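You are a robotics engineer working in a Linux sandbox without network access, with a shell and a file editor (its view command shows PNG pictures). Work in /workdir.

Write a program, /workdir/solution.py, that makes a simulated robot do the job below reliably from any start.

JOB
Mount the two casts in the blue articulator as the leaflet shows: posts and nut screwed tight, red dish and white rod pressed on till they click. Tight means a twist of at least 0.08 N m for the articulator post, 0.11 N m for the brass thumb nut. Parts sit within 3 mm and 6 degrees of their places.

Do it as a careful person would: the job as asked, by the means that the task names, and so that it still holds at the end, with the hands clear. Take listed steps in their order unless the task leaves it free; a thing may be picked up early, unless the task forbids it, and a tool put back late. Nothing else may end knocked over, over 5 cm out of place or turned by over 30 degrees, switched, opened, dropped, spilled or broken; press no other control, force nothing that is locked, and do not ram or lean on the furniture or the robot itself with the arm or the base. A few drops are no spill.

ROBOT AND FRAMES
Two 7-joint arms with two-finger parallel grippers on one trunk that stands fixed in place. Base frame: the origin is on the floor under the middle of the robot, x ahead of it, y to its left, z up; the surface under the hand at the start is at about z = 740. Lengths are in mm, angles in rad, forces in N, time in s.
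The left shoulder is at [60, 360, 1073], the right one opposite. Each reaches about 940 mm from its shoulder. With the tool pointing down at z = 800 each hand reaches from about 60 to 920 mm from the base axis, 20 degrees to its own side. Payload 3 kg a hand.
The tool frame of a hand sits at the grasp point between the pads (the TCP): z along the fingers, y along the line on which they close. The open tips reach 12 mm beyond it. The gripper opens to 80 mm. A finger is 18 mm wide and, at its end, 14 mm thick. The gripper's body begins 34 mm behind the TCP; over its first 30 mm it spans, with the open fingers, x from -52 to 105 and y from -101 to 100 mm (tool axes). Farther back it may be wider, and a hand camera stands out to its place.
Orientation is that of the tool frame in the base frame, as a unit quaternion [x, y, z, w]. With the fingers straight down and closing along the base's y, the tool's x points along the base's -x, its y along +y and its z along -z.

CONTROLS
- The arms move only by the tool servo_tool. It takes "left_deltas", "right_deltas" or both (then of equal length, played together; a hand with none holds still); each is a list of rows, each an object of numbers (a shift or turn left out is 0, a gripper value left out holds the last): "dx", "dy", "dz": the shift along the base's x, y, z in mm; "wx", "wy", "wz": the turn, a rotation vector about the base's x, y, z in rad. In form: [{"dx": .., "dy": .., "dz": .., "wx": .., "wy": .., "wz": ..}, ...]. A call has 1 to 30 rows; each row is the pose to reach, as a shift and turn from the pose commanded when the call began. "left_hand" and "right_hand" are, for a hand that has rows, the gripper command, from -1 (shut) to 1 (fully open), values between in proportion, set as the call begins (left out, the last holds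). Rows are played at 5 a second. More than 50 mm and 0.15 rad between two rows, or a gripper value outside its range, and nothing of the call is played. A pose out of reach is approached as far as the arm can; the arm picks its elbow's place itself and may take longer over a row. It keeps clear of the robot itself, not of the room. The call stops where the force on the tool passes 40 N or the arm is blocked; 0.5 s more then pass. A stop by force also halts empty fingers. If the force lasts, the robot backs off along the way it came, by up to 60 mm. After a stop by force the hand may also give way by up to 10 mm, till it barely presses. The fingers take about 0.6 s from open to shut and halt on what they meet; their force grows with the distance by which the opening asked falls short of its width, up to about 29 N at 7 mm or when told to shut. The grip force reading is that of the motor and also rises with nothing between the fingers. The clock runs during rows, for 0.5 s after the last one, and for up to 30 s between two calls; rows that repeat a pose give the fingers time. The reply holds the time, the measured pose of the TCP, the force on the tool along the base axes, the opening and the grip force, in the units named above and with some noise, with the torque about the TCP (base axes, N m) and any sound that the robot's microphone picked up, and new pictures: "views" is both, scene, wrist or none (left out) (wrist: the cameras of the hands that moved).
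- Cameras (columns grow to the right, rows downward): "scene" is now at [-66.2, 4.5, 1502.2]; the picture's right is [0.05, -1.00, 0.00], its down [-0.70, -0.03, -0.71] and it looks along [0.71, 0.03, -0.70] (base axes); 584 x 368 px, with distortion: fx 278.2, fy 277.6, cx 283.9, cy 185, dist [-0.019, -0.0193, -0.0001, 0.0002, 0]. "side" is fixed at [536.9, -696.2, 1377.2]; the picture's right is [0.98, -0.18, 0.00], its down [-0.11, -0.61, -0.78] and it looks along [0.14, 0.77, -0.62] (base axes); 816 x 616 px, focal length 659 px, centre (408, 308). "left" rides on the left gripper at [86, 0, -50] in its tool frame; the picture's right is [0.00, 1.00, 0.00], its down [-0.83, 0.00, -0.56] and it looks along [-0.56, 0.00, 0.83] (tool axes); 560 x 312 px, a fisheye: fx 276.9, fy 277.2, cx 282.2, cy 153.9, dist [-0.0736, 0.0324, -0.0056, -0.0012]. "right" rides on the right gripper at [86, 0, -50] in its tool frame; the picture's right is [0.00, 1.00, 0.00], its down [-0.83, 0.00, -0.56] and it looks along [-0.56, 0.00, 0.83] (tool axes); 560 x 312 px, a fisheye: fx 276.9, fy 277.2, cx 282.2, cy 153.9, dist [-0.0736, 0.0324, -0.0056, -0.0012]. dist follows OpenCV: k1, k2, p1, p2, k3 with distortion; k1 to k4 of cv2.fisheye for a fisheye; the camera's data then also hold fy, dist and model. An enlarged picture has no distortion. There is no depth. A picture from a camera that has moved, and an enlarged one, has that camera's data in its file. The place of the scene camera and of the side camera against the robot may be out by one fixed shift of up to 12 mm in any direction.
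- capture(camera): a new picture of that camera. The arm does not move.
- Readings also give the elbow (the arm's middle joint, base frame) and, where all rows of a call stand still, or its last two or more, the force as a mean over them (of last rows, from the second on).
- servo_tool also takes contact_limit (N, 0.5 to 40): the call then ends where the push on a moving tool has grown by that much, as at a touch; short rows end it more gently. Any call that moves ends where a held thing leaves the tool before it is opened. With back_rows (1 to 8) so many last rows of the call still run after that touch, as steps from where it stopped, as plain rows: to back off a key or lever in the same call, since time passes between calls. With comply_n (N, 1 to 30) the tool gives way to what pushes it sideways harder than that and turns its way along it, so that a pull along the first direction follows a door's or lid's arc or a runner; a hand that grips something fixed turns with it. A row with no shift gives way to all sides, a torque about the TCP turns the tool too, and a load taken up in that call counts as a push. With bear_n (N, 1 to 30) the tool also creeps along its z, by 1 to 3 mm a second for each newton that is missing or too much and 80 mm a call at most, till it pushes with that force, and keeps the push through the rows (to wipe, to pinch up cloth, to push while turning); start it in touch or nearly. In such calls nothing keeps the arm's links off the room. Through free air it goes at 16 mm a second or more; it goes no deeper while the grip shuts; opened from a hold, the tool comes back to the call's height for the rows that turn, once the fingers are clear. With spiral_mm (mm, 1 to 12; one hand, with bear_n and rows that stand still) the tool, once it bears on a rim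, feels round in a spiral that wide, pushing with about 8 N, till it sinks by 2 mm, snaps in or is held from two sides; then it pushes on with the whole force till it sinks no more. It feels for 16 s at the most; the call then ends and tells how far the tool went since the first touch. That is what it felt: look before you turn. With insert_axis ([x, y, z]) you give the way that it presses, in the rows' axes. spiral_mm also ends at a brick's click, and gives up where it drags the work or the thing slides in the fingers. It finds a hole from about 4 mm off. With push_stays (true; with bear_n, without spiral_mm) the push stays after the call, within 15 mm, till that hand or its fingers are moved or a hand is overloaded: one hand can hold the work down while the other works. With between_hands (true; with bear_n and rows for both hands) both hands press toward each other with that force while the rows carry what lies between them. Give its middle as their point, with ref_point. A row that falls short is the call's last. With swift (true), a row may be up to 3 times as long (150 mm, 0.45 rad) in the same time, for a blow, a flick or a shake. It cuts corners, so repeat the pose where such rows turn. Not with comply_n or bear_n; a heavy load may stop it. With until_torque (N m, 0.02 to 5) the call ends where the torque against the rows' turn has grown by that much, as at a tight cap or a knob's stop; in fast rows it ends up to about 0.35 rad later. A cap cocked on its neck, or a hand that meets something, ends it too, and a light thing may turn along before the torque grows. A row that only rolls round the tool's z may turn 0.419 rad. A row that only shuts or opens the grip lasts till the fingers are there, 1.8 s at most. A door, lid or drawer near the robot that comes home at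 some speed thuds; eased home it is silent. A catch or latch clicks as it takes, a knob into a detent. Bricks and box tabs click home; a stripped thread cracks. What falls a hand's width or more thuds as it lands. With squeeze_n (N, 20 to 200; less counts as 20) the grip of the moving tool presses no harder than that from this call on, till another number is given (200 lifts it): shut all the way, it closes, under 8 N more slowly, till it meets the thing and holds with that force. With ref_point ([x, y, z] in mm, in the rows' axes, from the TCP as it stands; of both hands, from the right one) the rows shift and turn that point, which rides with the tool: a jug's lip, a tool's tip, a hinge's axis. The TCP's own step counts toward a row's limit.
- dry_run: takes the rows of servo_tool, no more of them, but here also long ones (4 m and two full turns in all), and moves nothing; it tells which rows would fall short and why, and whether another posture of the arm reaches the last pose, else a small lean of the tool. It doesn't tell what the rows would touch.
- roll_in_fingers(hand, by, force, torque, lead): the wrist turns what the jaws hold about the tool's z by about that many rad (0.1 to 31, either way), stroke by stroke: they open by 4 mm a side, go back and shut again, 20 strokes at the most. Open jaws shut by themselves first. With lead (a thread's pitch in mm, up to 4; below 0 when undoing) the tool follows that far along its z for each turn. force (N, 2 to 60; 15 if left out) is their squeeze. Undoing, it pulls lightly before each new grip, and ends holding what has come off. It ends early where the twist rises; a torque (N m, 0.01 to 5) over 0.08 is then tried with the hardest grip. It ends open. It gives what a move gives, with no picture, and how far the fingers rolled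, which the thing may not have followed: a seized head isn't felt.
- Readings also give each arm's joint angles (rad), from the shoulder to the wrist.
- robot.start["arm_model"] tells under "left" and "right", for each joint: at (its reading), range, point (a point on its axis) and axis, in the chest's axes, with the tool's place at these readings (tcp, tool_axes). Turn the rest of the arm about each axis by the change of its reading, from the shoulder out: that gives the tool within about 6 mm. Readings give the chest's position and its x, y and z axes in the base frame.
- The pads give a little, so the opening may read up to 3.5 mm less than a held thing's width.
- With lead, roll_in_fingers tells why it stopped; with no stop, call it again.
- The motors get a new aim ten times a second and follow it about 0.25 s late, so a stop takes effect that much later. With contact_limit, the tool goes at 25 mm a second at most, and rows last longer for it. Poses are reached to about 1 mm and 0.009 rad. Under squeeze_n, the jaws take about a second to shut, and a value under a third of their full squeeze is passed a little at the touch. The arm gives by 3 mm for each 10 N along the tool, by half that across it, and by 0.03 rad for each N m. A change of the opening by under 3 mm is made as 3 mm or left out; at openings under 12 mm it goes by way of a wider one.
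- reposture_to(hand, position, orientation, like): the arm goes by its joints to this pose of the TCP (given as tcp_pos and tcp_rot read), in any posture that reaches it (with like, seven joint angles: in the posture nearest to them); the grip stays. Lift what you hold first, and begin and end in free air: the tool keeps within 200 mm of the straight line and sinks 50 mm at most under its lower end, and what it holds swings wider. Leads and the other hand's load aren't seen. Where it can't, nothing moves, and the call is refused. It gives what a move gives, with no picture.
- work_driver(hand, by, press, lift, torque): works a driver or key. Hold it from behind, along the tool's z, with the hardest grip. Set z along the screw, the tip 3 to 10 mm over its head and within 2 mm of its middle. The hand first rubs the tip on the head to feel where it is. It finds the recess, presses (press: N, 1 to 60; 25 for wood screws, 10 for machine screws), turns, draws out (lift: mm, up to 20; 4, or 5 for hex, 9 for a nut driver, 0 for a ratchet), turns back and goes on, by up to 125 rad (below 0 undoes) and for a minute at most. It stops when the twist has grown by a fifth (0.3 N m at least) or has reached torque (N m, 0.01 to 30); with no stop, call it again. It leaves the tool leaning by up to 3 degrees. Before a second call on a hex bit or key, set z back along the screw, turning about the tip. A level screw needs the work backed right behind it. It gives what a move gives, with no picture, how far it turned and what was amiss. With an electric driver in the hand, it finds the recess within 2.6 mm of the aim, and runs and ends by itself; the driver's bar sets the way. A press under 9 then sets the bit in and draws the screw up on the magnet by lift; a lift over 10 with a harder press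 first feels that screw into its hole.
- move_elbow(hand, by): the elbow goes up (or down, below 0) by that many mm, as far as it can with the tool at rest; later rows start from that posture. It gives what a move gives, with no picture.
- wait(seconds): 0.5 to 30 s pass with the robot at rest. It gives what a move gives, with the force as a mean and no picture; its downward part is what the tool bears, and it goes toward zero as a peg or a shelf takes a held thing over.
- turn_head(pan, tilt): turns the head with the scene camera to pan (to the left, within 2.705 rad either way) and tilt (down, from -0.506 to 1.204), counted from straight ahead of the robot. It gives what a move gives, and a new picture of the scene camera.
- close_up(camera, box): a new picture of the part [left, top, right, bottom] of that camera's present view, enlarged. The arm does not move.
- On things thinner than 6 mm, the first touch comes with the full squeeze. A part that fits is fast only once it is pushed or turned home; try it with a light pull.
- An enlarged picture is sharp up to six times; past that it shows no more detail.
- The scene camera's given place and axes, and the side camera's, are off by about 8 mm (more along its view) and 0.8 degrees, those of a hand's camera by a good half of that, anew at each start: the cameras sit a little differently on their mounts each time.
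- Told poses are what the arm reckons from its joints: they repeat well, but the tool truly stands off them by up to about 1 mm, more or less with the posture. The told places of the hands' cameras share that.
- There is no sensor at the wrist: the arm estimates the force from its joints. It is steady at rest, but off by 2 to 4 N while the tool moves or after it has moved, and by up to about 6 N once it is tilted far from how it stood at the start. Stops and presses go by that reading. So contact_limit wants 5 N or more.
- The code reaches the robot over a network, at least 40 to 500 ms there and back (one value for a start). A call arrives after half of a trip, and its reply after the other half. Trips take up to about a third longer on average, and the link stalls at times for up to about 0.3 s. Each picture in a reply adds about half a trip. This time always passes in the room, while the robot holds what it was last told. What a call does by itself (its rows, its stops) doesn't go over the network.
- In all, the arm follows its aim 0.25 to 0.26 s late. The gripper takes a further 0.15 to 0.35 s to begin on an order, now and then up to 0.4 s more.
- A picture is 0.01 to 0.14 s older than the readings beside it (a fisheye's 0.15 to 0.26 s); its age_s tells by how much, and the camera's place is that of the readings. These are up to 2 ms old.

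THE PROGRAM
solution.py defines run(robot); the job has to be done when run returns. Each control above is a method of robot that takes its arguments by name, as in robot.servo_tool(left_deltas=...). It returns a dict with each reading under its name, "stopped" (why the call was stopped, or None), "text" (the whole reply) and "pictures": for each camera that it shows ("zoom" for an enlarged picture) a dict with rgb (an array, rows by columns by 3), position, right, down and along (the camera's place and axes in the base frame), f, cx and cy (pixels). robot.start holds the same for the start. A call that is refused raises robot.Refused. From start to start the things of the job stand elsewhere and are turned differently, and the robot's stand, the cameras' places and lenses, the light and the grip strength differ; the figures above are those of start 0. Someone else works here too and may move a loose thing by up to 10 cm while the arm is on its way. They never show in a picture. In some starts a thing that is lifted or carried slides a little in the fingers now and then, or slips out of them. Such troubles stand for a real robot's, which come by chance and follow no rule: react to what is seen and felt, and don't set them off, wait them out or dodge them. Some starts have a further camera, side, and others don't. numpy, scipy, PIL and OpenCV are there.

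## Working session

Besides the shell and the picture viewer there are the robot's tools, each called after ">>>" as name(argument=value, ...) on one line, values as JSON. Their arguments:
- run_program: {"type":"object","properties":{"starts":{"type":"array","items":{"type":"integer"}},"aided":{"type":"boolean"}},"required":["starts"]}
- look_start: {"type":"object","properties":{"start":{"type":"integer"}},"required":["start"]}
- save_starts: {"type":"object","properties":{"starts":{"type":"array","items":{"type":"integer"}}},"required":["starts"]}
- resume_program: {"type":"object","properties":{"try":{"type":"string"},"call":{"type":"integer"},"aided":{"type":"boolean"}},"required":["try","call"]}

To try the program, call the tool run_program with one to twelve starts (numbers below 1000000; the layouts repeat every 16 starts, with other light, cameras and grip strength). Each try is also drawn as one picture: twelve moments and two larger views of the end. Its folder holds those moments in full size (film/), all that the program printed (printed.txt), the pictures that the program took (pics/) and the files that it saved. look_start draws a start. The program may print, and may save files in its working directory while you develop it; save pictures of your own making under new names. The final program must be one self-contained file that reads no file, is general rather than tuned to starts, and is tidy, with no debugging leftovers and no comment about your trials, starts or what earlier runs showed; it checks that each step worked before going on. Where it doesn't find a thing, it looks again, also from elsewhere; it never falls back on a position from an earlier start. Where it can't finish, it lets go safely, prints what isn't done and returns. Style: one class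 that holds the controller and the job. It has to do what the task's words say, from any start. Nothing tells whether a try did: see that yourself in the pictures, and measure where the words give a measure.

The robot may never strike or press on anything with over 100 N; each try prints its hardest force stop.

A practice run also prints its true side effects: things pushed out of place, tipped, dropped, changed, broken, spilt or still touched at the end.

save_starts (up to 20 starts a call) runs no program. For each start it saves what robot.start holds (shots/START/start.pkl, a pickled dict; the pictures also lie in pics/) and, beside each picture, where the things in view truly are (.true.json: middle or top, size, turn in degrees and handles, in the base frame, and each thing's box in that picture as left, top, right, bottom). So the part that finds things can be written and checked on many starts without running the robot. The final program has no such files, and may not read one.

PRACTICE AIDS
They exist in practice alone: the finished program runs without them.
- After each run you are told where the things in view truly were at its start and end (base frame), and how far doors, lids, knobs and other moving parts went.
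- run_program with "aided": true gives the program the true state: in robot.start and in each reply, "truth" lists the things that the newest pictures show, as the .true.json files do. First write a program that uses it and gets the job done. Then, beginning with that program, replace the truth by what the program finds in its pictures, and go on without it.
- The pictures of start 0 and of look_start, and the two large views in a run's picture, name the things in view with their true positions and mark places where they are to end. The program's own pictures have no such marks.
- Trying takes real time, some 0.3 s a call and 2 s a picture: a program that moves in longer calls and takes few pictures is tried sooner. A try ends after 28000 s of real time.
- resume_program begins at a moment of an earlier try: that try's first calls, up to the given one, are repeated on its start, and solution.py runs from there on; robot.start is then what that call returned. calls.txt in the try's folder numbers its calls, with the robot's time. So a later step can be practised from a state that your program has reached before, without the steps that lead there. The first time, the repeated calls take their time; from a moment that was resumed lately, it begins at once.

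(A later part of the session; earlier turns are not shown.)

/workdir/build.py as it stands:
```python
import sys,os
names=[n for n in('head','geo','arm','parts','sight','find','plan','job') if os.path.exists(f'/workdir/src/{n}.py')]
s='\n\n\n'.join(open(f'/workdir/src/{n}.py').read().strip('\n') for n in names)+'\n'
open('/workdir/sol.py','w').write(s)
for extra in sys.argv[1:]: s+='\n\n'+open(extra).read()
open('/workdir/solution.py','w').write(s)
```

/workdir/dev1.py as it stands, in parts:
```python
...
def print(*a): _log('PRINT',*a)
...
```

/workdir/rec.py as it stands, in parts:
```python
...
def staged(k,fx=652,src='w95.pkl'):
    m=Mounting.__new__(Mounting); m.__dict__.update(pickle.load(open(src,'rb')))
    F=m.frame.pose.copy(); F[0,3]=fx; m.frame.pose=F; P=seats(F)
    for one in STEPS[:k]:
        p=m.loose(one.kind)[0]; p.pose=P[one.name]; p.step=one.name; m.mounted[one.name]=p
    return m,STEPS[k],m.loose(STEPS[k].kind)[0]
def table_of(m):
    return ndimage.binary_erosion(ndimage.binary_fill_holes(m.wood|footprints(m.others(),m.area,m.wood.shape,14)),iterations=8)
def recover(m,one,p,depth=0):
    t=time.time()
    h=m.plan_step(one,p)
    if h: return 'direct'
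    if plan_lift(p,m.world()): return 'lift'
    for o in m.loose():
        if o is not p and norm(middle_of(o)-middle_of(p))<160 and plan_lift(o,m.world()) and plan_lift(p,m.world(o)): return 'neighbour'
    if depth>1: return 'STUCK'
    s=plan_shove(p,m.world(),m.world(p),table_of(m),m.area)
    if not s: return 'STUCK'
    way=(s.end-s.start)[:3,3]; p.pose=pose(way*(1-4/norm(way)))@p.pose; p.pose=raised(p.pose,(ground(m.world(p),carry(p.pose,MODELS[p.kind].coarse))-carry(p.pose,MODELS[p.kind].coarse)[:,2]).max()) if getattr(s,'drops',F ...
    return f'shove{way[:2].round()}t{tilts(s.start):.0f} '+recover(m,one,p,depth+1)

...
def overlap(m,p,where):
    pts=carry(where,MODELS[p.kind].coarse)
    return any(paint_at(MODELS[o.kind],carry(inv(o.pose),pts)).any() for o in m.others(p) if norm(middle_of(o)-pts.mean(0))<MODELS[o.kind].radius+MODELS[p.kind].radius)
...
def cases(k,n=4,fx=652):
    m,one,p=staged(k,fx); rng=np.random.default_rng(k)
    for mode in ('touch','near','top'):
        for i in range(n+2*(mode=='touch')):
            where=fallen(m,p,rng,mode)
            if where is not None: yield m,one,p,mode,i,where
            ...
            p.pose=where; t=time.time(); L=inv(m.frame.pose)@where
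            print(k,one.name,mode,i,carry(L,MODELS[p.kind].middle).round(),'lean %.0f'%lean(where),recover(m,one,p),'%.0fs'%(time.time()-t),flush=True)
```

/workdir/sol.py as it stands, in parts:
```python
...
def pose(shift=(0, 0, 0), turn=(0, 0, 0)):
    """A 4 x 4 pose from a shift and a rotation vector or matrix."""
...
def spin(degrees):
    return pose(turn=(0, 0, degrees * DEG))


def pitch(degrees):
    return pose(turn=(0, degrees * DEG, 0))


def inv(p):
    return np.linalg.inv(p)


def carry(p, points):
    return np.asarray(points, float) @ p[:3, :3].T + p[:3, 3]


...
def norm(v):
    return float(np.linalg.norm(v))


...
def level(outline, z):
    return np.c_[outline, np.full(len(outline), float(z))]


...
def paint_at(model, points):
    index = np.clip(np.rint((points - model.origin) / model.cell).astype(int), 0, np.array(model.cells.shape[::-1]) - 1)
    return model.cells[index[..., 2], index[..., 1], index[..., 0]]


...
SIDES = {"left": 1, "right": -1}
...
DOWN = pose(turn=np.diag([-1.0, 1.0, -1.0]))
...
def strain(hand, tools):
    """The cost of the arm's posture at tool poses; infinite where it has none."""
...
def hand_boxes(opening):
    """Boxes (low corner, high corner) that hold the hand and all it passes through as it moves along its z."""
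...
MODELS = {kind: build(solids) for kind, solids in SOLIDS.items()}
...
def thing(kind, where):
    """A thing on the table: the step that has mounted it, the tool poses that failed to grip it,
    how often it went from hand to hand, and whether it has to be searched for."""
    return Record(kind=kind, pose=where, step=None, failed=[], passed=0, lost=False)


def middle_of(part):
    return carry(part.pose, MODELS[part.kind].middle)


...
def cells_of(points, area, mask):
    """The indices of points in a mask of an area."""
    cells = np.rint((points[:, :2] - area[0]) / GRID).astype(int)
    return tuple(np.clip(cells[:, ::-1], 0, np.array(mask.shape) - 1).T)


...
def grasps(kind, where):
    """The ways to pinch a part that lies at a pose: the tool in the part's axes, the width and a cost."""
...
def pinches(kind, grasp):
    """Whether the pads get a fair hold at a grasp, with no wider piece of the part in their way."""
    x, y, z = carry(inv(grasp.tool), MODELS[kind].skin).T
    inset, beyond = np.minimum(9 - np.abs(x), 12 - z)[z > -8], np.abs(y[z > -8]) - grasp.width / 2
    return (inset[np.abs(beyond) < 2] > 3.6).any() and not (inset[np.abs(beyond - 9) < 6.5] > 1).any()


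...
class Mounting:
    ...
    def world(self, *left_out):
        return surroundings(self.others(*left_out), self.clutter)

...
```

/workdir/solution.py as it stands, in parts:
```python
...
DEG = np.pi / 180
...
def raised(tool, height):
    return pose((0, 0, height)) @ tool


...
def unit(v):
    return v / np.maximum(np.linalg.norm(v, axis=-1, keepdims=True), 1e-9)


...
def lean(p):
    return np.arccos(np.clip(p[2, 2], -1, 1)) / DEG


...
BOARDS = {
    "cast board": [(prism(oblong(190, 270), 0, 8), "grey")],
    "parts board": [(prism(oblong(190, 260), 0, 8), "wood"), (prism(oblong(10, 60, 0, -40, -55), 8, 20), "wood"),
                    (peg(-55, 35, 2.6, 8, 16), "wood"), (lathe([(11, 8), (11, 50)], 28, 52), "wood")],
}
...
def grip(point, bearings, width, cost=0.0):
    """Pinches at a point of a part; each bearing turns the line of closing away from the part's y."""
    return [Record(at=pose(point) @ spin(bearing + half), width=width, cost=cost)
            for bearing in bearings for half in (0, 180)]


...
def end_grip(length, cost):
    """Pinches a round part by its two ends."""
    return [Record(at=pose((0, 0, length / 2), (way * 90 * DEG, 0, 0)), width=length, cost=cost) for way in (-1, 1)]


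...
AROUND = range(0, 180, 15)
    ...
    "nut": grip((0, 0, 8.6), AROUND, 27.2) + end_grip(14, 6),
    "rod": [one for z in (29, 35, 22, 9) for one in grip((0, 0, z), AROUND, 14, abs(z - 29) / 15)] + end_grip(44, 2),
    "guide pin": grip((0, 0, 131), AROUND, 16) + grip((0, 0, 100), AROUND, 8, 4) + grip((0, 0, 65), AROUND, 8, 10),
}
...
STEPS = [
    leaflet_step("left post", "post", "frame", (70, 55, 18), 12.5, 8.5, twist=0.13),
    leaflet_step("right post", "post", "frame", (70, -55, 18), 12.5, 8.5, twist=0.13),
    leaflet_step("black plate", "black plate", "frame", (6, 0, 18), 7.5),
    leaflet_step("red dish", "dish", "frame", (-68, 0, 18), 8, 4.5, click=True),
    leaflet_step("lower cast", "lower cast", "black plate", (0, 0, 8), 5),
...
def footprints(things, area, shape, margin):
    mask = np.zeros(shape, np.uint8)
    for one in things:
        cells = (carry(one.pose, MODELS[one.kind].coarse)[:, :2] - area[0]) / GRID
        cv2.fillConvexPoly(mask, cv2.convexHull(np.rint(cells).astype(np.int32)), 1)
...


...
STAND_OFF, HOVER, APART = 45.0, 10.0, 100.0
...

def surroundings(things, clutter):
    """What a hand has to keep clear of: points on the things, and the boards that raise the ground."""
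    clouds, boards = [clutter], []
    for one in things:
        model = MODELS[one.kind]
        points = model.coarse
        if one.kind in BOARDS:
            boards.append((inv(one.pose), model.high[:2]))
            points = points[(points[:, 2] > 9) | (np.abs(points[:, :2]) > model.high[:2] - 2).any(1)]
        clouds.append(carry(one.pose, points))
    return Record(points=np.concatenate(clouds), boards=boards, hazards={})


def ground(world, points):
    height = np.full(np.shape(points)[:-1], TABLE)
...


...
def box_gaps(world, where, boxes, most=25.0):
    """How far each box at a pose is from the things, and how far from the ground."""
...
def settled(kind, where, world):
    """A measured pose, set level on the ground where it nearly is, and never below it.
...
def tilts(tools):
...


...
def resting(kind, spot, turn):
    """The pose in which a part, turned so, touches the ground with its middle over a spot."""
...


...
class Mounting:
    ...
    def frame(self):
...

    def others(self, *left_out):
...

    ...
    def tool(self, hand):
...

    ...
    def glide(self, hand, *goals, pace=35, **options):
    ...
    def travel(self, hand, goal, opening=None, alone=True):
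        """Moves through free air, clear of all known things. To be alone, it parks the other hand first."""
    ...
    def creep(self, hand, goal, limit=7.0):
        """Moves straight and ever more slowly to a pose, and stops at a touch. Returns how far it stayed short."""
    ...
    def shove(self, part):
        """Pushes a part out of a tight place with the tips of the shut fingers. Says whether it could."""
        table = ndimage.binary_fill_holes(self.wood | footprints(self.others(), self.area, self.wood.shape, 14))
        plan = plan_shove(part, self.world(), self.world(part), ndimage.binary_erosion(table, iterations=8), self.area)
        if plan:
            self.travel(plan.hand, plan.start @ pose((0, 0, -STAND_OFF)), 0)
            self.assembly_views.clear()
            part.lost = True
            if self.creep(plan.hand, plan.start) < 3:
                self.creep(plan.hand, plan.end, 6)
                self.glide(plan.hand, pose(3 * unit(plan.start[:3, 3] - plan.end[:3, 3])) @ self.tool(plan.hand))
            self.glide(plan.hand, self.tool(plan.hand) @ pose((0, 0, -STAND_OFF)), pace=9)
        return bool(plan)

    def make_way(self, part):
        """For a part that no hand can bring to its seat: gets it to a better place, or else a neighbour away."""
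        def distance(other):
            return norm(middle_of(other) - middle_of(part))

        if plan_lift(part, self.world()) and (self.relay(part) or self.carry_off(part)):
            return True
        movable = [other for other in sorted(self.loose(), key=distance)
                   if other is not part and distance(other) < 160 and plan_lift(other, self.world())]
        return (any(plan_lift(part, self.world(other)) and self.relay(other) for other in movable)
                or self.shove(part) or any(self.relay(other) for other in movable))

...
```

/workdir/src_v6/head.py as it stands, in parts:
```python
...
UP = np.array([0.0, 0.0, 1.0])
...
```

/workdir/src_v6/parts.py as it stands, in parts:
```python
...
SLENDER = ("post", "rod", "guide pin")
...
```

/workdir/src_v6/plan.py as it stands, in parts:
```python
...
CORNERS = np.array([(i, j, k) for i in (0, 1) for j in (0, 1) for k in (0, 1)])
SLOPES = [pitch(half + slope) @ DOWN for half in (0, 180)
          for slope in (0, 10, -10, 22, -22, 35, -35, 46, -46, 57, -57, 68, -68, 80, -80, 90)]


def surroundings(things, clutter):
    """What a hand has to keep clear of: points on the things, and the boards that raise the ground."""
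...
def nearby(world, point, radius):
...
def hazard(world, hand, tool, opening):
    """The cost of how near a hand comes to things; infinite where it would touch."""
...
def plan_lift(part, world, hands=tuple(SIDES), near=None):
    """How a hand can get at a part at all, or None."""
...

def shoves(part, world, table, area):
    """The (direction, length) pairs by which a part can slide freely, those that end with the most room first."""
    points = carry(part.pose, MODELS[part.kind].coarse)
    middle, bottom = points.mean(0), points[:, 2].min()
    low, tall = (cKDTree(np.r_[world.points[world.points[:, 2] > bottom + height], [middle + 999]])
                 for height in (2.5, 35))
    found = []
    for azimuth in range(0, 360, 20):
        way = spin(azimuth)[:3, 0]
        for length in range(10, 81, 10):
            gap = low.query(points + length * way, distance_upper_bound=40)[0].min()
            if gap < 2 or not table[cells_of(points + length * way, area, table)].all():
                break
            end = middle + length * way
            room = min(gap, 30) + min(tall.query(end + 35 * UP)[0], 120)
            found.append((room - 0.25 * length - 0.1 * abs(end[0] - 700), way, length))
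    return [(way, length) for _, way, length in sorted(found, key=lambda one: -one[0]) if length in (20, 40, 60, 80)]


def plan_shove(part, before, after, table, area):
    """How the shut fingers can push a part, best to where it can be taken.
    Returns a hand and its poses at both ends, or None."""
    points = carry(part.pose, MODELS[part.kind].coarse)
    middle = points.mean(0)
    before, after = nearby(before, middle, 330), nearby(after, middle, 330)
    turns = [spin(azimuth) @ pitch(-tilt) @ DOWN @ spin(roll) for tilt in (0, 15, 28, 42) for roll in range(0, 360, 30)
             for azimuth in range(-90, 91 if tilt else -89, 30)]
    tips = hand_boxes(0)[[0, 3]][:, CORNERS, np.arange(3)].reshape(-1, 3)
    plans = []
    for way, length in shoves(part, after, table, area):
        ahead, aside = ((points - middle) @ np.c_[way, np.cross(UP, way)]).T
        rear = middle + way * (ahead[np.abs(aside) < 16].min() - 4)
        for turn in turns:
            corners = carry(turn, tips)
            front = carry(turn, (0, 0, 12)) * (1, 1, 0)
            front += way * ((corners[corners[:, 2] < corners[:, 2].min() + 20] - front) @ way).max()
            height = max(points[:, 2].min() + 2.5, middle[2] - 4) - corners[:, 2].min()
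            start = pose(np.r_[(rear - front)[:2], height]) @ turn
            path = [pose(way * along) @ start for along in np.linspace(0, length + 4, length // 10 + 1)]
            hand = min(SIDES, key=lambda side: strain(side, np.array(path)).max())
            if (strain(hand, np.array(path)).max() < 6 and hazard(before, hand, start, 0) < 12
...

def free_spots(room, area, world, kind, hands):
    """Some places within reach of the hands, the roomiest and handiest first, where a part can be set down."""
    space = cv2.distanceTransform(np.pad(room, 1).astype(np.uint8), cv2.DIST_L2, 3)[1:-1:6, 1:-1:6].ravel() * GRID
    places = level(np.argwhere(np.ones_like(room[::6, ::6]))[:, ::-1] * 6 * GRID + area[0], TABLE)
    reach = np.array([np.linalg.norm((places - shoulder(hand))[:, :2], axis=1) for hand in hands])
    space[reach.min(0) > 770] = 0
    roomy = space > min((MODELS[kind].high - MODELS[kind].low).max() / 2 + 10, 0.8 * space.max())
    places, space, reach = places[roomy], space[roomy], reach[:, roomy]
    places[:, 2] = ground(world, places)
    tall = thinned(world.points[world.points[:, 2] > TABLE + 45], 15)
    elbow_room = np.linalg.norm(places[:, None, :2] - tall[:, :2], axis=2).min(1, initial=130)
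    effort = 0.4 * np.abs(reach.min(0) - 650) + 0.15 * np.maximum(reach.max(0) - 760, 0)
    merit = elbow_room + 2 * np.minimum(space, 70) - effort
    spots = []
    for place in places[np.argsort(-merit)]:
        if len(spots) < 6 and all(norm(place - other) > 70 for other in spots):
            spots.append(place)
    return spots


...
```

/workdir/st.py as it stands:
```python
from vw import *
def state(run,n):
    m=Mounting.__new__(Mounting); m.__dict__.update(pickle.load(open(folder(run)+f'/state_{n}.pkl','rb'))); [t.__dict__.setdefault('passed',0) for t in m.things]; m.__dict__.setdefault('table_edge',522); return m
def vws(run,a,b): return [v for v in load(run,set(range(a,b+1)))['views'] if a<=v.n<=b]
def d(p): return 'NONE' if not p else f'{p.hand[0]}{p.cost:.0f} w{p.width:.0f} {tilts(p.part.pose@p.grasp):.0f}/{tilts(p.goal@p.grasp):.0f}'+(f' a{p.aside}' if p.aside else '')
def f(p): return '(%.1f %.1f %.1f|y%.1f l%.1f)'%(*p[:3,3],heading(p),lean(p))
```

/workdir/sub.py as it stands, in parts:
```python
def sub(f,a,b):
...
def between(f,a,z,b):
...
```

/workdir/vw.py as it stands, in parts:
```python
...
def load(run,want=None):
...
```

```bash
cd /workdir && grep -l " shove" runs/*/log.txt; cat sub.py; grep -n "^GRID\|^TABLE\|GRID =" src/*.py; grep -n -A6 "^def cells_of" src/*.py; cat > e20.py <<'E'
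from sub import *
between('src/plan.py','def shoves(','def free_spots(','''def shoves(part, world, table, area):
    """The (direction, length) pairs by which a part can slide, grazing things at most; the roomiest ends first."""
    model = MODELS[part.kind]
    points = carry(part.pose, model.coarse)
    middle, bottom = points.mean(0), points[:, 2].min()
    low, tall = (cKDTree(np.r_[world.points[world.points[:, 2] > bottom + height], [middle + 999]])
                 for height in (2.5, 35))
    skin_deep = level(1.5 * np.array([(1, 0), (0, 1), (-1, 0), (0, -1)]), 0)
    found = []
    for azimuth in range(0, 360, 10):
        way = spin(azimuth)[:3, 0]
        for length in range(10, 121, 10):
            end, there = middle + length * way, points + length * way
            close = low.data[low.query_ball_point(end, 2 * model.radius)][:, None] + skin_deep - length * way
            jammed = paint_at(model, carry(inv(part.pose), close)).all(1).any()
            if jammed or not table[cells_of(there, area, table)].all():
                break
            gap = low.query(there, distance_upper_bound=30)[0].min()
            room = min(gap, 30) + min(tall.query(end + 35 * UP)[0], 120)
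            found.append((room - 0.25 * length - 0.1 * abs(end[0] - 700), way, length))
    return [(way, length) for _, way, length in sorted(found, key=lambda one: -one[0]) if length % 20 == 0]


def touches(part, way):
    """Tool poses that have the tips of the shut fingers just behind a part that is to go one way, or with none,
    just over it."""
    points = carry(part.pose, MODELS[part.kind].coarse)
    middle = points.mean(0)
    corners = hand_boxes(0)[[0, 3]][:, CORNERS, np.arange(3)].reshape(-1, 3) @ SHOVING[:, :3, :3].transpose(0, 2, 1)
    over = corners[..., 2] - corners[..., 2].min(1, keepdims=True)
    if way is None:
        spot = points[np.linalg.norm(points - middle - 3 * np.ptp(points[:, 2]) * UP, axis=1).argmin()] + 3 * UP
        tips = (corners * (over < 1)[..., None]).sum(1) / (over < 1).sum(1, keepdims=True)
    else:
        ahead, aside = ((points - middle) @ np.c_[way, np.cross(UP, way)]).T
        spot = middle + way * (ahead[np.abs(aside) < 16].min() - 4)
        spot[2] = max(points[:, 2].min() + 2.5, middle[2] - 4)
        tips = 12 * SHOVING[:, :3, 2]
        tips = tips + np.outer(np.where(over < 20, (corners - tips[:, None]) @ way, -np.inf).max(1), way)
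    tips[:, 2] = corners[..., 2].min(1)
    tools = SHOVING.copy()
    tools[:, :3, 3] = spot - tips
    return tools


def plan_shove(part, before, after, table, area):
    """How the shut fingers can push a part, or else drag it by its top, best to where it can be taken.
    Returns a hand, its poses at both ends and whether it drags, or None."""
    before, after = nearby(before, middle_of(part), 370), nearby(after, middle_of(part), 370)
    starts, plans = {}, []

    def free(world, hand, tool):
        return hazard(world, hand, tool, 0) < 16 and strain(hand, tool) < 8

    for (way, length), drags in itertools.product(shoves(part, after, table, area), (False, True)):
        case, end = drags or tuple(way), pose(way * length) @ part.pose
        if len(plans) > 5 or any(norm((end - plan.goal)[:3, 3]) < 25 for plan in plans):
            continue
        if case not in starts:
            tools = touches(part, None if drags else way)
            costs = np.array([strain(hand, tools) for hand in SIDES])
            ways = [(list(SIDES)[costs[:, n].argmin()], tools[n]) for n in np.flatnonzero(costs.min(0) < 8)]
            starts[case] = [(hand, tool) for hand, tool in ways if free(before, hand, tool)]
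        for hand, start in starts[case]:
            path = [pose(way * along - 4 * drags * UP) @ start for along in range(length, -1, -10)]
            if all(free(after, hand, tool) for tool in path):
                plans.append(Record(hand=hand, start=start, end=path[0], drags=drags, goal=end))
                if plan_lift(thing(part.kind, end), after):
                    return plans[-1]
                break
    return plans[0] if plans else None


''')
sub('src/plan.py','''-80, 90)]
''','''-80, 90)]
SHOVING = np.array([spin(azimuth) @ pitch(-tilt) @ DOWN @ spin(roll) for tilt in (0, 15, 28, 42, 56, 70)
                    for azimuth in (range(-120, 121, 30) if tilt else [0]) for roll in range(0, 360, 30)])
''')
E
cat src/head.py; python e20.py
```

```text
runs/017_start5/log.txt
runs/020_start17/log.txt
runs/020_start20/log.txt
runs/020_start22/log.txt
runs/020_start28/log.txt
runs/021_start35/log.txt
def sub(f,a,b):
    f='/workdir/'+(f if '.' in f else f'src/{f}.py'); s=open(f).read(); assert s.count(a)>=1,(f,a); open(f,'w').write(s.replace(a,b,1))
def between(f,a,z,b):
    f='/workdir/'+(f if '.' in f else f'src/{f}.py'); s=open(f).read(); i=s.index(a); j=s.index(z,i) if z else len(s); open(f,'w').write(s[:i]+b+s[j:])
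src/find.py:3:GRID = 2.0
src/head.py:20:TABLE = 740.0
src/find.py:224:def cells_of(points, area, mask):
src/find.py-225-    """The indices of points in a mask of an area."""
src/find.py-226-    cells = np.rint((points[:, :2] - area[0]) / GRID).astype(int)
src/find.py-227-    return tuple(np.clip(cells[:, ::-1], 0, np.array(mask.shape) - 1).T)
src/find.py-228-
src/find.py-229-
src/find.py-230-def footprints(things, area, shape, margin):
"""Mounts two dental casts in the blue articulator, in the order of its leaflet.

The parts are found by their colours and measured by fitting their shapes to the edges in the hand
cameras' pictures. Each is looked at again before it is taken, before it is set down and afterwards.
Lengths are in mm and angles in degrees, unless they go to the robot.
"""

from collections import Counter, defaultdict
from functools import cache
from types import SimpleNamespace as Record

import cv2
import numpy as np
from scipy import ndimage
from scipy.spatial import cKDTree
from scipy.spatial.transform import Rotation

DEG = np.pi / 180
UP = np.array([0.0, 0.0, 1.0])
TABLE = 740.0
```

```bash
cd /workdir && python - <<'E'
from sub import *
sub('head','from functools import cache\n','from functools import cache\nfrom itertools import product\n')
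sub('plan','itertools.product','product')
sub('rec.py',"""    way=(s.end-s.start)[:3,3]; p.pose=pose(way*(1-4/norm(way)))@p.pose; p.pose=raised(p.pose,(ground(m.world(p),carry(p.pose,MODELS[p.kind].coarse))-carry(p.pose,MODELS[p.kind].coarse)[:,2]).max()) if getattr(s,'drops',False) else p.pose
    return f'shove{way[:2].round()}t{tilts(s.start):.0f} '+recover(m,one,p,depth+1)""",
"""    way=(s.end-s.start)[:3,3]; p.pose=s.goal
    c=carry(inv(m.frame.pose),middle_of(p)); c[2]=12
    if not paint_at(MODELS['frame'],c):
        pts=carry(p.pose,MODELS[p.kind].coarse); low=raised(p.pose,(ground(m.world(p),pts)-pts[:,2]).max()+0.3)
        for _ in range(40):
            if not overlap(m,p,low): break
            low=pose(unit(way*(1,1,0)))@low
        p.pose=low
    return f'{"drag" if s.drags else "push"}{way[:2].round()}t{tilts(s.start):.0f} '+recover(m,one,p,depth+1)""")
E
grep -h -A12 " shove" runs/021_start35/log.txt | head -30 | cut -c1-170
cat > t62.py <<'E'
from rec import *
stuck={tuple(l.replace(STEPS[int(l.split()[0])].name,'').split()[:3]) for f in ('recA.txt','recB.txt') for l in open(f) if 'STUCK' in l}
for k in map(int,sys.argv[1:]):
    if k==95:
        m,one,p=staged(10); p.pose=resting('rod',np.array([702,160.,740]),pitch(90)); t=time.time(); print(95,recover(m,one,p),'%.0fs'%(time.time()-t),flush=True); continue
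    for m,one,p,mode,i,where in cases(k):
        if (str(k),mode,str(i)) in stuck:
            p.pose=where; t=time.time(); L=inv(m.frame.pose)@where
            print(k,one.name,mode,i,carry(L,MODELS[p.kind].middle).round(),'lean %.0f'%lean(where),recover(m,one,p),'%.0fs'%(time.time()-t),flush=True)
E
cp solution.py solution_v6.py; python build.py; cp solution_v6.py solution.py
(OMP_NUM_THREADS=1 python t62.py 95 10 11 > r1.txt 2>&1 &) ; (OMP_NUM_THREADS=1 python t62.py 9 1 0 3 5 6 7 > r2.txt 2>&1 &); sleep 500; cat r1.txt r2.txt
```

```text
   413 #143 shove post
   457      creep short 0.1 (771.0 -19.9 762.5|y-120 t15.1)
   460      creep short -0.4 (782.9 1.2 763.1|y-120 t15.1)
   463 PRINT right post: a part had to be moved first
   463 #149 place right post
   463 #149 search post
   480      FOUND (810.1 -15.2 749.9|y-87.8 l89.2) mid [808.  37. 751.] []
   480 #156 inspect post
   494      fit measure post 3 0.45/0.41 (810.5 -14.9 750.5|y-100.6 l90.8) d [0.5 0.4 0.2]
   494      fit measure post 1 0.65/0.60 (810.8 -16.0 750.3|y103.9 l89.9) d [-0.  -0.3 -1.1]
   494 #163 hand_over right post post
   494 #163 make_way post
   494 #163 relay post
95 push[20.  0.]t42 STUCK 41s
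10 white rod touch 0 [-51.  57.   8.] lean 90 drag[-39.   7.]t28 direct 12s
10 white rod touch 1 [-40.  61.   8.] lean 90 drag[-52.  30.]t28 direct 13s
10 white rod touch 2 [112.   5.   8.] lean 90 STUCK 41s
10 white rod touch 4 [-47.  50.   8.] lean 90 drag[-39.  46.]t56 lift 20s
10 white rod touch 5 [ -4. -76.   8.] lean 90 drag[-80.   0.]t28 direct 19s
10 white rod near 3 [139. -34.   8.] lean 90 STUCK 42s
10 white rod top 0 [ -4. -51.  26.] lean 90 drag[-50. -87.]t56 direct 20s
10 white rod top 1 [ 68. -16.  26.] lean 90 STUCK 65s
10 white rod top 2 [45. -8. 26.] lean 90 STUCK 61s
10 white rod top 3 [64. -1. 26.] lean 90 STUCK 62s
11 guide pin top 0 [65. 12. 27.] lean 90 push[  3. -20.]t28 push[ 13. -15.]t56 STUCK 85s
9 nut touch 2 [-46. -57.   8.] lean 0 drag[-51. -61.]t28 direct 70s
9 nut touch 4 [104.  -0.   8.] lean 180 STUCK 49s
9 nut touch 5 [103.  59.   8.] lean 180 STUCK 40s
9 nut top 0 [ 70. -12.  26.] lean 180 STUCK 75s
9 nut top 1 [ 67. -28.  26.] lean 0 STUCK 92s
9 nut top 2 [ 54. -32.  26.] lean 180 STUCK 58s
9 nut top 3 [ 71. -24.  26.] lean 180 STUCK 60s
1 right post touch 1 [101.   3.  11.] lean 90 drag[ 31. -26.]t0 lift 13s
1 right post touch 4 [-61. -48.  11.] lean 90 drag[  7. -19.]t0 drag[  0. -20.]t0 direct 35s
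```

```bash
cd /workdir; cat > t63.py <<'E'
from rec import *
m,one,p=staged(10); p.pose=resting('rod',np.array([702,161.,740]),pitch(90))
print(f(m.frame.pose),[f(t.pose) for t in m.things if t.kind in BOARDS],MODELS['cast board'].high)
A=m.world(p); B=m.world()
S=shoves(p,A,table_of(m),m.area); print([(round(np.degrees(np.arctan2(w[1],w[0]))),l) for w,l in S])
B=nearby(B,middle_of(p),370)
for way in (None,np.array([-1.,0,0])):
    T=touches(p,way); c=np.array([strain(h,T) for h in SIDES]); ok=np.flatnonzero(c.min(0)<8)
    hz=[hazard(B,'left',T[n],0) for n in ok]; print(way,len(ok),np.sort(hz)[:12].round(1))
    G=[(box_gaps(B,T[n],hand_boxes(0),12),n) for n in ok]; G.sort(key=lambda g:-min(g[0][0].min(),g[0][1].min()))
    for (g,o),n in G[:4]: print('  ',round(tilts(T[n])),T[n][:3,2].round(2),T[n][:3,0].round(2),g.round(1),o.min().round(1))
E
python t63.py; cat r1.txt r2.txt | tail -n +12
```

```text
(652.0 80.6 740.0|y-0.0 l0.0) ['(684.5 310.6 738.5|y1.6 l0.2)', '(701.0 -154.3 738.3|y0.0 l0.2)'] [ 95. 135.   8.]
[(0, 100), (0, 120), (180, 120), (170, 40), (180, 100), (180, 60), (170, 20), (180, 80), (0, 80), (180, 40), (160, 20), (180, 20), (10, 60), (0, 60), (20, 20), (10, 20), (10, 40), (0, 20), (0, 40)]
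None 434 [5.3 inf inf inf inf inf inf inf inf inf inf inf]
   56 [ 0.   -0.83 -0.56] [ 0.   -0.56  0.83] [ 3.  12.  12.   3.  12.  12.  12.  12.  12.  12.   2.5 12.  12.  12. ] 3.6
   56 [ 0.41 -0.72 -0.56] [ 0.28 -0.48  0.83] [ 0.  12.  12.   3.  12.  12.  12.  12.  12.  12.   5.6 12.  12.  12. ] 3.6
   0 [ 0.  0. -1.] [-1.  0.  0.] [ 3.  12.  12.   0.   1.7  1.7  0.   0.   0.   0.  12.   6.7  0.   0. ] 17.0
   0 [ 0.  0. -1.] [-0.87  0.5   0.  ] [ 2.9 12.  12.   0.  10.9 10.9  0.   0.   0.   0.  12.  11.7  0.   0. ] 9.0
[-1.  0.  0.] 366 [3.1 3.6 7.3 inf inf inf inf inf inf inf inf inf]
   28 [-0.23 -0.41 -0.88] [ 0.44  0.76 -0.47] [ 4.8 12.  12.   2.4 12.  12.  12.  12.  12.   1.7 12.  12.  12.  12. ] 3.4
   28 [-0.23 -0.41 -0.88] [ 0.05 -0.91  0.41] [ 1.1 12.  12.   5.7 12.  12.  12.  12.  12.  12.  12.  12.  12.  12. ] 3.4
   28 [-0.23 -0.41 -0.88] [-0.05  0.91 -0.41] [ 5.7 12.  12.   1.1 12.  12.  12.  12.  12.   8.  12.  12.  12.  12. ] 3.4
   28 [-0.23 -0.41 -0.88] [ 0.82  0.41 -0.41] [ 2.4 12.  12.   0.4 12.  12.  12.  12.  12.   0.7 12.  12.  12.  12. ] 3.4
11 guide pin top 0 [65. 12. 27.] lean 90 push[  3. -20.]t28 push[ 13. -15.]t56 STUCK 85s
9 nut touch 2 [-46. -57.   8.] lean 0 drag[-51. -61.]t28 direct 70s
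9 nut touch 4 [104.  -0.   8.] lean 180 STUCK 49s
9 nut touch 5 [103.  59.   8.] lean 180 STUCK 40s
9 nut top 0 [ 70. -12.  26.] lean 180 STUCK 75s
9 nut top 1 [ 67. -28.  26.] lean 0 STUCK 92s
9 nut top 2 [ 54. -32.  26.] lean 180 STUCK 58s
9 nut top 3 [ 71. -24.  26.] lean 180 STUCK 60s
1 right post touch 1 [101.   3.  11.] lean 90 drag[ 31. -26.]t0 lift 13s
1 right post touch 4 [-61. -48.  11.] lean 90 drag[  7. -19.]t0 drag[  0. -20.]t0 direct 35s
0 left post touch 1 [101.  12.  11.] lean 90 drag[ 26. -31.]t0 lift 9s
```

```bash
cd /workdir && pkill -f t62.py; sed -n 122,158p src/parts.py; tail -n 6 r1.txt r2.txt
```

```text
    return [Record(at=pose(point) @ spin(bearing + half), width=width, cost=cost)
            for bearing in bearings for half in (0, 180)]


def arch_grip(angle):
    """Pinches across the bite record; the inner pad bridges the hollow of the arch."""
    radius = np.hypot(53 * np.sin(angle), 29.2 * np.cos(angle)) ** 3 / (53 * 29.2) - 8.35
    bridge = min(40 / radius, 4.8)
    middle, outer = arch(np.array([angle, angle]), np.array([[-bridge / 2], [1.0]]))
    return grip((*middle, 5.5), [np.arctan2(*(outer - middle)[::-1]) / DEG + 90], 16.7 + bridge, 2 * abs(angle))


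def end_grip(length, cost):
    """Pinches a round part by its two ends."""
    return [Record(at=pose((0, 0, length / 2), (way * 90 * DEG, 0, 0)), width=length, cost=cost) for way in (-1, 1)]


def plate_grips(z):
    """Pinches a square plate by two sides, in their middle or toward one end, or by two corners."""
    ends = [grip((x, 0, z + 2.4), [0], 52, 4) + grip((0, x, z + 2.4), [90], 52, 4) for x in (-12, 12)]
    corners = grip((0, 0, z), [45, 135], 65.3, 5) + grip((0, 0, z), [32, 58, 122, 148], 64.1, 8)
    return grip((0, 0, z), [0, 90], 52) + sum(ends, []) + corners


def plaster_grips(z, cost):
    return (grip((0, 0, z), [0], 52.4, cost) + grip((0, 0, z), [90], 48.4, cost + 0.3)
            + grip((0, 0, z), [45, 135], 56.5, cost + 5))


def base_grips(z, cost):
    """Pinches the base of a cast, mostly between a facet and the corner across from it."""
    slanted = [grip((x, y * side, z), [bearing * side], width, cost + 5)
               for x, y, bearing, width in ((-1.6, -9, 65.3, 61), (8.9, 0, 20.6, 64.6)) for side in (-1, 1)]
    return grip((-2.5, 0, z), [90], 57, cost) + grip((6.7, 0, z), [0], 67, cost + 4) + sum(slanted, [])


AROUND = range(0, 180, 15)
==> r1.txt <==
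10 white rod near 3 [139. -34.   8.] lean 90 STUCK 42s
10 white rod top 0 [ -4. -51.  26.] lean 90 drag[-50. -87.]t56 direct 20s
10 white rod top 1 [ 68. -16.  26.] lean 90 STUCK 65s
10 white rod top 2 [45. -8. 26.] lean 90 STUCK 61s
10 white rod top 3 [64. -1. 26.] lean 90 STUCK 62s
11 guide pin top 0 [65. 12. 27.] lean 90 push[  3. -20.]t28 push[ 13. -15.]t56 STUCK 85s

==> r2.txt <==
9 nut top 1 [ 67. -28.  26.] lean 0 STUCK 92s
9 nut top 2 [ 54. -32.  26.] lean 180 STUCK 58s
9 nut top 3 [ 71. -24.  26.] lean 180 STUCK 60s
1 right post touch 1 [101.   3.  11.] lean 90 drag[ 31. -26.]t0 lift 13s
1 right post touch 4 [-61. -48.  11.] lean 90 drag[  7. -19.]t0 drag[  0. -20.]t0 direct 35s
0 left post touch 1 [101.  12.  11.] lean 90 drag[ 26. -31.]t0 lift 9s
```

```bash
cd /workdir && python - <<'E'
from sub import *
sub('parts','''def end_grip(length, cost):
    """Pinches a round part by its two ends."""
    return [Record(at=pose((0, 0, length / 2), (way * 90 * DEG, 0, 0)), width=length, cost=cost) for way in (-1, 1)]
''','''def end_grip(length, cost, asides=(0,)):
    """Pinches a round part by its two ends, also off its axis."""
    return [Record(at=pose((0, aside, length / 2), (way * 90 * DEG, 0, 0)), width=length, cost=cost + abs(aside))
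            for way in (-1, 1) for aside in asides]
''')
sub('parts','''for one in grip((0, 0, z), AROUND, 14, abs(z - 29) / 15)] + end_grip(44, 2),''','''for one in grip((0, 0, z), AROUND, 14, abs(z - 29) / 15)]
           + end_grip(44, 2, (0, 4.5, -4.5)),''')
E
python build.py; cp solution_v6.py solution.py
cat > t64.py <<'E'
from rec import *
def show(m,p,tag):
    p.pose=settled('rod',p.pose,m.world(p)); t=time.time(); h=plan_lift(p,m.world())
    print(tag,d(h),h and (inv(p.pose)@p.pose@h.grasp)[:3,3].round(1),h and h.opening,'%.0fs'%(time.time()-t),flush=True)
m,one,p=staged(10)
for y in (159.5,160.5,162):
    p.pose=resting('rod',np.array([702,y,740]),pitch(90)); show(m,p,y)
for m,one,p,mode,i,where in cases(10):
    p.pose=where; show(m,p,f'{mode}{i} {carry(inv(m.frame.pose)@where,MODELS["rod"].middle).round()}')
E
python t64.py
```

```text
159.5 NONE None None 7s
160.5 NONE None None 7s
162 NONE None None 7s
touch0 [-51.  57.   8.] NONE None None 8s
touch1 [-40.  61.   8.] NONE None None 9s
touch2 [112.   5.   8.] NONE None None 5s
touch3 [-41. -66.   8.] l11 w14 33/33 [ 9.  0. 35.] 23 5s
touch4 [-47.  50.   8.] NONE None None 9s
touch5 [ -4. -76.   8.] NONE None None 9s
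near0 [  15. -153.   16.] r6 w14 0/0 [ 7. -0. 22.] 30 1s
near1 [ -29. -108.   16.] r5 w14 10/10 [ 9. -0. 35.] 30 1s
near2 [ 40. 157.  16.] l2 w14 0/0 [ 7.  0. 29.] 30 0s
near3 [139. -34.   8.] NONE None None 2s
top0 [ -4. -51.  26.] l20 w44 55/55 [ 7.  -4.5 22. ] 60 14s
top1 [ 68. -16.  26.] NONE None None 13s
top2 [45. -8. 26.] NONE None None 16s
top3 [64. -1. 26.] NONE None None 13s
```

```bash
cd /workdir && cat > t65.py <<'E'
from rec import *
def dbg(m,p):
    p.pose=settled('rod',p.pose,m.world(p)); B=nearby(m.world(),middle_of(p),300); R=[]
    for o in grasps('rod',p.pose):
        if o.width!=44: continue
        T=p.pose@o.tool; g,ov=box_gaps(B,T,hand_boxes(53),12); R.append((min(g.min(),ov.min()-0.3),pinches('rod',o),round(tilts(T)),T[:3,2].round(2),T[:3,0].round(2),(T[:3,3]-middle_of(p)).round(1),g.round(1).tolist(),ov.min().round(1),round(min(float(strain(h,T)) for h in SIDES),1)))
    R.sort(key=lambda r:-r[0]); [print('  ',*r) for r in R[:3]]; print('  --'); [print('  ',*r) for r in [r for r in R if r[1]][:4]]
m,one,p=staged(10)
p.pose=resting('rod',np.array([702,160.5,740]),pitch(90)); dbg(m,p)
m,one,p,mode,i,where=next(cases(10)); p.pose=where; print(f(where)); dbg(m,p)
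E
python t65.py
```

```text
   0.0 True 22 [ 0.    0.37 -0.93] [ 0.   -0.93 -0.37] [0. 0. 9.] [0.0, 2.5, 12.0, 0.0, 0.0, 0.0, 0.0, 0.0, 0.0, 0.0, 0.0, 0.0, 0.0, 0.0] 1.5 inf
   0.0 True 22 [ 0.    0.37 -0.93] [ 0.   -0.93 -0.37] [ 0.   0.  10.3] [0.1, 3.8, 12.0, 0.0, 0.0, 0.0, 0.0, 0.0, 0.0, 0.0, 0.0, 0.0, 0.0, 0.0] 2.8 inf
   0.0 True 10 [ 0.    0.17 -0.98] [ 0.   -0.98 -0.17] [0. 0. 7.] [0.1, 2.8, 12.0, 0.0, 2.4, 2.4, 0.0, 0.0, 0.0, 0.0, 0.0, 0.0, 0.0, 0.0] 0.6 inf
  --
   0.0 True 22 [ 0.    0.37 -0.93] [ 0.   -0.93 -0.37] [0. 0. 9.] [0.0, 2.5, 12.0, 0.0, 0.0, 0.0, 0.0, 0.0, 0.0, 0.0, 0.0, 0.0, 0.0, 0.0] 1.5 inf
   0.0 True 22 [ 0.    0.37 -0.93] [ 0.   -0.93 -0.37] [ 0.   0.  10.3] [0.1, 3.8, 12.0, 0.0, 0.0, 0.0, 0.0, 0.0, 0.0, 0.0, 0.0, 0.0, 0.0, 0.0] 2.8 inf
   0.0 True 10 [ 0.    0.17 -0.98] [ 0.   -0.98 -0.17] [0. 0. 7.] [0.1, 2.8, 12.0, 0.0, 2.4, 2.4, 0.0, 0.0, 0.0, 0.0, 0.0, 0.0, 0.0, 0.0] 0.6 inf
   0.0 True 10 [ 0.    0.17 -0.98] [ 0.   -0.98 -0.17] [0. 0. 9.] [0.5, 4.8, 12.0, 0.0, 2.3, 2.3, 0.0, 0.0, 0.0, 0.0, 0.0, 0.0, 0.0, 0.0] 2.6 inf
(623.3 137.4 747.6|y180.0 l90.0)
   0.0 True 22 [-0.   -0.37 -0.93] [ 0.    0.93 -0.37] [0. 0. 9.] [0.0, 6.2, 12.0, 4.5, 12.0, 12.0, 5.3, 4.7, 12.0, 12.0, 12.0, 12.0, 12.0, 12.0] 2.1 0.0
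   0.0 True 22 [-0.   -0.37 -0.93] [ 0.    0.93 -0.37] [ 0.   0.  10.3] [0.0, 7.4, 12.0, 4.5, 12.0, 12.0, 5.1, 4.7, 12.0, 12.0, 12.0, 12.0, 12.0, 12.0] 3.4 0.0
   0.0 True 10 [-0.   -0.17 -0.98] [ 0.    0.98 -0.17] [0. 0. 7.] [0.0, 4.7, 12.0, 4.5, 11.7, 12.0, 3.2, 3.2, 4.2, 5.4, 12.0, 12.0, 12.0, 1.9] 1.2 0.0
  --
   0.0 True 22 [-0.   -0.37 -0.93] [ 0.    0.93 -0.37] [0. 0. 9.] [0.0, 6.2, 12.0, 4.5, 12.0, 12.0, 5.3, 4.7, 12.0, 12.0, 12.0, 12.0, 12.0, 12.0] 2.1 0.0
   0.0 True 22 [-0.   -0.37 -0.93] [ 0.    0.93 -0.37] [ 0.   0.  10.3] [0.0, 7.4, 12.0, 4.5, 12.0, 12.0, 5.1, 4.7, 12.0, 12.0, 12.0, 12.0, 12.0, 12.0] 3.4 0.0
   0.0 True 10 [-0.   -0.17 -0.98] [ 0.    0.98 -0.17] [0. 0. 7.] [0.0, 4.7, 12.0, 4.5, 11.7, 12.0, 3.2, 3.2, 4.2, 5.4, 12.0, 12.0, 12.0, 1.9] 1.2 0.0
   0.0 True 10 [-0.   -0.17 -0.98] [ 0.    0.98 -0.17] [0. 0. 9.] [0.0, 6.7, 12.0, 4.5, 12.0, 12.0, 3.2, 3.2, 5.9, 5.1, 12.0, 12.0, 12.0, 2.9] 3.2 0.0
```

```bash
cd /workdir && cp src_v6/parts.py src/parts.py && cat > e21.py <<'E'
from sub import *
between('plan','def touches(','def free_spots(','''def touches(part, way, count):
    """Tool poses, picked at random, that have the tips of the shut fingers just behind a part that is to go one way,
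    or with no way just over it."""
    points = carry(part.pose, MODELS[part.kind].coarse)
    middle, bottom, top = points.mean(0), points[:, 2].min(), points[:, 2].max()
    tools = np.array([spin(azimuth) @ pitch(-tilt) @ DOWN @ spin(roll)
                      for azimuth, tilt, roll in DICE.uniform((-120, 0, 0), (120, 70, 360), (count, 3))])
    corners = hand_boxes(0)[[0, 3]][:, CORNERS, np.arange(3)].reshape(-1, 3) @ tools[:, :3, :3].transpose(0, 2, 1)
    over = corners[..., 2] - corners[..., 2].min(1, keepdims=True)
    if way is None:
        spots = DICE.choice(points[points[:, 2] > top - 1.5], count) + 3 * UP
        tips = corners[np.arange(count), over.argmin(1)]
    else:
        ahead, aside = ((points - middle) @ np.c_[way, np.cross(UP, way)]).T
        spots = middle + way * (ahead[np.abs(aside) < 16].min() - 4)
        spots = spots + np.outer(DICE.uniform(-5, 5, count), np.cross(UP, way))
        spots[:, 2] = np.maximum(bottom + 2.5, middle[2] - DICE.uniform(0, 5, count))
        tips = 12 * tools[:, :3, 2]
        tips += np.outer(np.where(over < 20, (corners - tips[:, None]) @ way, -np.inf).max(1), way)
        tips[:, 2] = corners[..., 2].min(1)
    tools[:, :3, 3] = spots - tips
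    return tools


def plan_shove(part, before, after, table, area):
    """How the shut fingers can push a part, or drag it by its top, best to where it can be taken.
    Returns a hand, its poses at both ends and whether it drags, or None."""
    before, after = nearby(before, middle_of(part), 370), nearby(after, middle_of(part), 370)
    starts, plans = {}, []

    def free(world, hand, tool):
        return hazard(world, hand, tool, 0) < 16 and strain(hand, tool) < 8

    for (way, length), drags in product(shoves(part, after, table, area), (False, True)):
        case, goal = drags or tuple(way), pose(way * length) @ part.pose
        rolls_off = drags and part.kind in SLENDER and abs(way @ part.pose[:3, 2]) < 0.85
        if rolls_off or len(plans) > 5 or any(norm((goal - plan.goal)[:3, 3]) < 25 for plan in plans):
            continue
        if case not in starts:
            tools = touches(part, None, 5000) if drags else touches(part, way, 1500)
            costs = np.array([strain(hand, tools) for hand in SIDES]) + tilts(tools) / 20
            ways = [(list(SIDES)[costs[:, n].argmin()], tools[n]) for n in costs.min(0).argsort()
                    if costs[:, n].min() < 11]
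            starts[case] = list(islice((one for one in ways if free(before, *one)), 60))
        for hand, start in starts[case]:
            path = [pose(way * along - 4 * drags * UP) @ start for along in range(length, -1, -10)]
            if all(free(after, hand, tool) for tool in path):
                plans.append(Record(hand=hand, start=start, end=path[0], drags=drags, goal=goal))
                if plan_lift(thing(part.kind, goal), after):
                    return plans[-1]
                break
    return plans[0] if plans else None


''')
between('plan','SHOVING = ','\n\n\ndef surroundings','DICE = np.random.default_rng(0)')
sub('head','from itertools import product','from itertools import islice, product')
between('job','''        """Pushes a part out of a tight place''','    def make_way','''        """Pushes or drags a part out of a tight place with the tips of the shut fingers. Says whether it could."""
        table = ndimage.binary_fill_holes(self.wood | footprints(self.others(), self.area, self.wood.shape, 14))
        plan = plan_shove(part, self.world(), self.world(part), ndimage.binary_erosion(table, iterations=8), self.area)
        if plan:
            hand, way = plan.hand, (plan.end - plan.start)[:3, 3] * (1, 1, 0)
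            self.travel(hand, plan.start @ pose((0, 0, -STAND_OFF)), 0)
            self.assembly_views.clear()
            part.lost = True
            if self.creep(hand, plan.start) < 3:
                if plan.drags:
                    self.creep(hand, raised(plan.start, -7), 5)
                    self.creep(hand, pose(way - UP) @ self.tool(hand), 12)
                else:
                    self.creep(hand, plan.end, 6)
                self.glide(hand, pose(5 * UP if plan.drags else -3 * unit(way)) @ self.tool(hand))
                part.pose = pose((self.tool(hand) - plan.start)[:3, 3] * (1, 1, 0)) @ part.pose
            self.glide(hand, self.tool(hand) @ pose((0, 0, -STAND_OFF)), pace=9)
        return bool(plan)

''')
E
python e21.py; python build.py; cp solution_v6.py solution.py
(OMP_NUM_THREADS=1 python t62.py 95 10 > r1.txt 2>&1 &) ; (OMP_NUM_THREADS=1 python t62.py 1 0 3 5 9 > r2.txt 2>&1 &); sleep 480; cat r1.txt r2.txt
```

```text
95 drag[-120.    0.]t47 lift 32s
10 white rod touch 0 [-51.  57.   8.] lean 90 drag[-39.   7.]t14 direct 21s
10 white rod touch 1 [-40.  61.   8.] lean 90 drag[-52.  30.]t7 direct 21s
10 white rod touch 2 [112.   5.   8.] lean 90 STUCK 114s
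10 white rod touch 4 [-47.  50.   8.] lean 90 drag[-40.   0.]t29 lift 54s
10 white rod touch 5 [ -4. -76.   8.] lean 90 drag[-80.   0.]t13 direct 30s
10 white rod near 3 [139. -34.   8.] lean 90 STUCK 126s
1 right post touch 1 [101.   3.  11.] lean 90 drag[ 20. -35.]t3 lift 25s
1 right post touch 4 [-61. -48.  11.] lean 90 push[ 10. -17.]t35 push[19. -7.]t0 STUCK 54s
0 left post touch 1 [101.  12.  11.] lean 90 drag[ 20. -35.]t0 direct 11s
3 red dish touch 3 [105. -67.   7.] lean 0 push[ -7. -19.]t20 direct 115s
5 bite record touch 0 [113.  39.   6.] lean 0 drag[40.  0.]t11 direct 33s
5 bite record touch 5 [113. -38.   6.] lean 0 drag[13. 15.]t28 drag[26. 31.]t3 direct 109s
5 bite record near 3 [137. -43.   6.] lean 0 drag[14. 38.]t1 direct 13s
5 bite record top 0 [ 41. -40.  24.] lean 0 drag[-14. -38.]t1 STUCK 36s
```

```bash
cd /workdir && pkill -f t62.py; cat > mk95.py <<'E'
from rec import *
m,one,p=staged(10); p.pose=resting('rod',np.array([702,161.,740]),pitch(90))
S=pickle.load(open(sorted(glob.glob('runs/029_start76/state_*.pkl'))[0],'rb'))
print(set(S)-set(m.__dict__))
D=dict(m.__dict__); D.pop('assembly_views')
D['fisheyes']={}
for h in SIDES:
    j=json.load(open(f'runs/031_start95/pics/000_{h}.json')); print({k:(v if k!='rgb' else 0) for k,v in S['fisheyes'][h].items()} if h=='left' else '', j if h=='left' else '')
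    D['fisheyes'][h]={**S['fisheyes'][h],**{k:j[k] for k in ('f','fy','cx','cy','dist') if k in j}}
D['lenses']['scene']=Record(mount=np.eye(4),gain=np.ones(3))
D.update(at_work={'left'},load=None,fast={'left post','right post','red dish','nut'},clicked=False,frame_is_near=True,setbacks=Counter())
pickle.dump(D,open('runs/031_start95/state_402.pkl','wb'))
E
sed -i '1a import json' mk95.py; python mk95.py; echo "031_start95 402" > resume.txt; python build.py dev.py; head -3 solution.py
```

```text
{'fisheyes', 'setbacks', 'frame_is_near', 'clicked'}
{'position': array([ 413.7,  192.5, 1109.1]), 'right': array([ 9.e-04,  1.e+00, -2.e-04]), 'down': array([ 8.266e-01, -6.000e-04,  5.628e-01]), 'along': array([ 5.628e-01, -7.000e-04, -8.266e-01]), 'f': 276.9, 'cx': 282.2, 'cy': 153.9, 'fy': 277.2, 'dist': array([-0.0736,  0.0324, -0.0056, -0.0012]), 'model': 'fisheye', 'age_s': 0.214, 'rgb': 0} {'position': [524.5, 310.1, 1083.6], 'right': [-0.0036, 1.0, 0.0013], 'down': [0.8273, 0.0023, 0.5617], 'along': [0.5617, 0.0031, -0.8273], 'f': 276.9, 'cx': 282.2, 'cy': 153.9, 'fy': 277.2, 'dist': [-0.0736, 0.0324, -0.0056, -0.0012], 'model': 'fisheye', 'age_s': 0.18}
 
"""Mounts two dental casts in the blue articulator, in the order of its leaflet.

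The parts are found by their colours and measured by fitting their shapes to the edges in the hand
```

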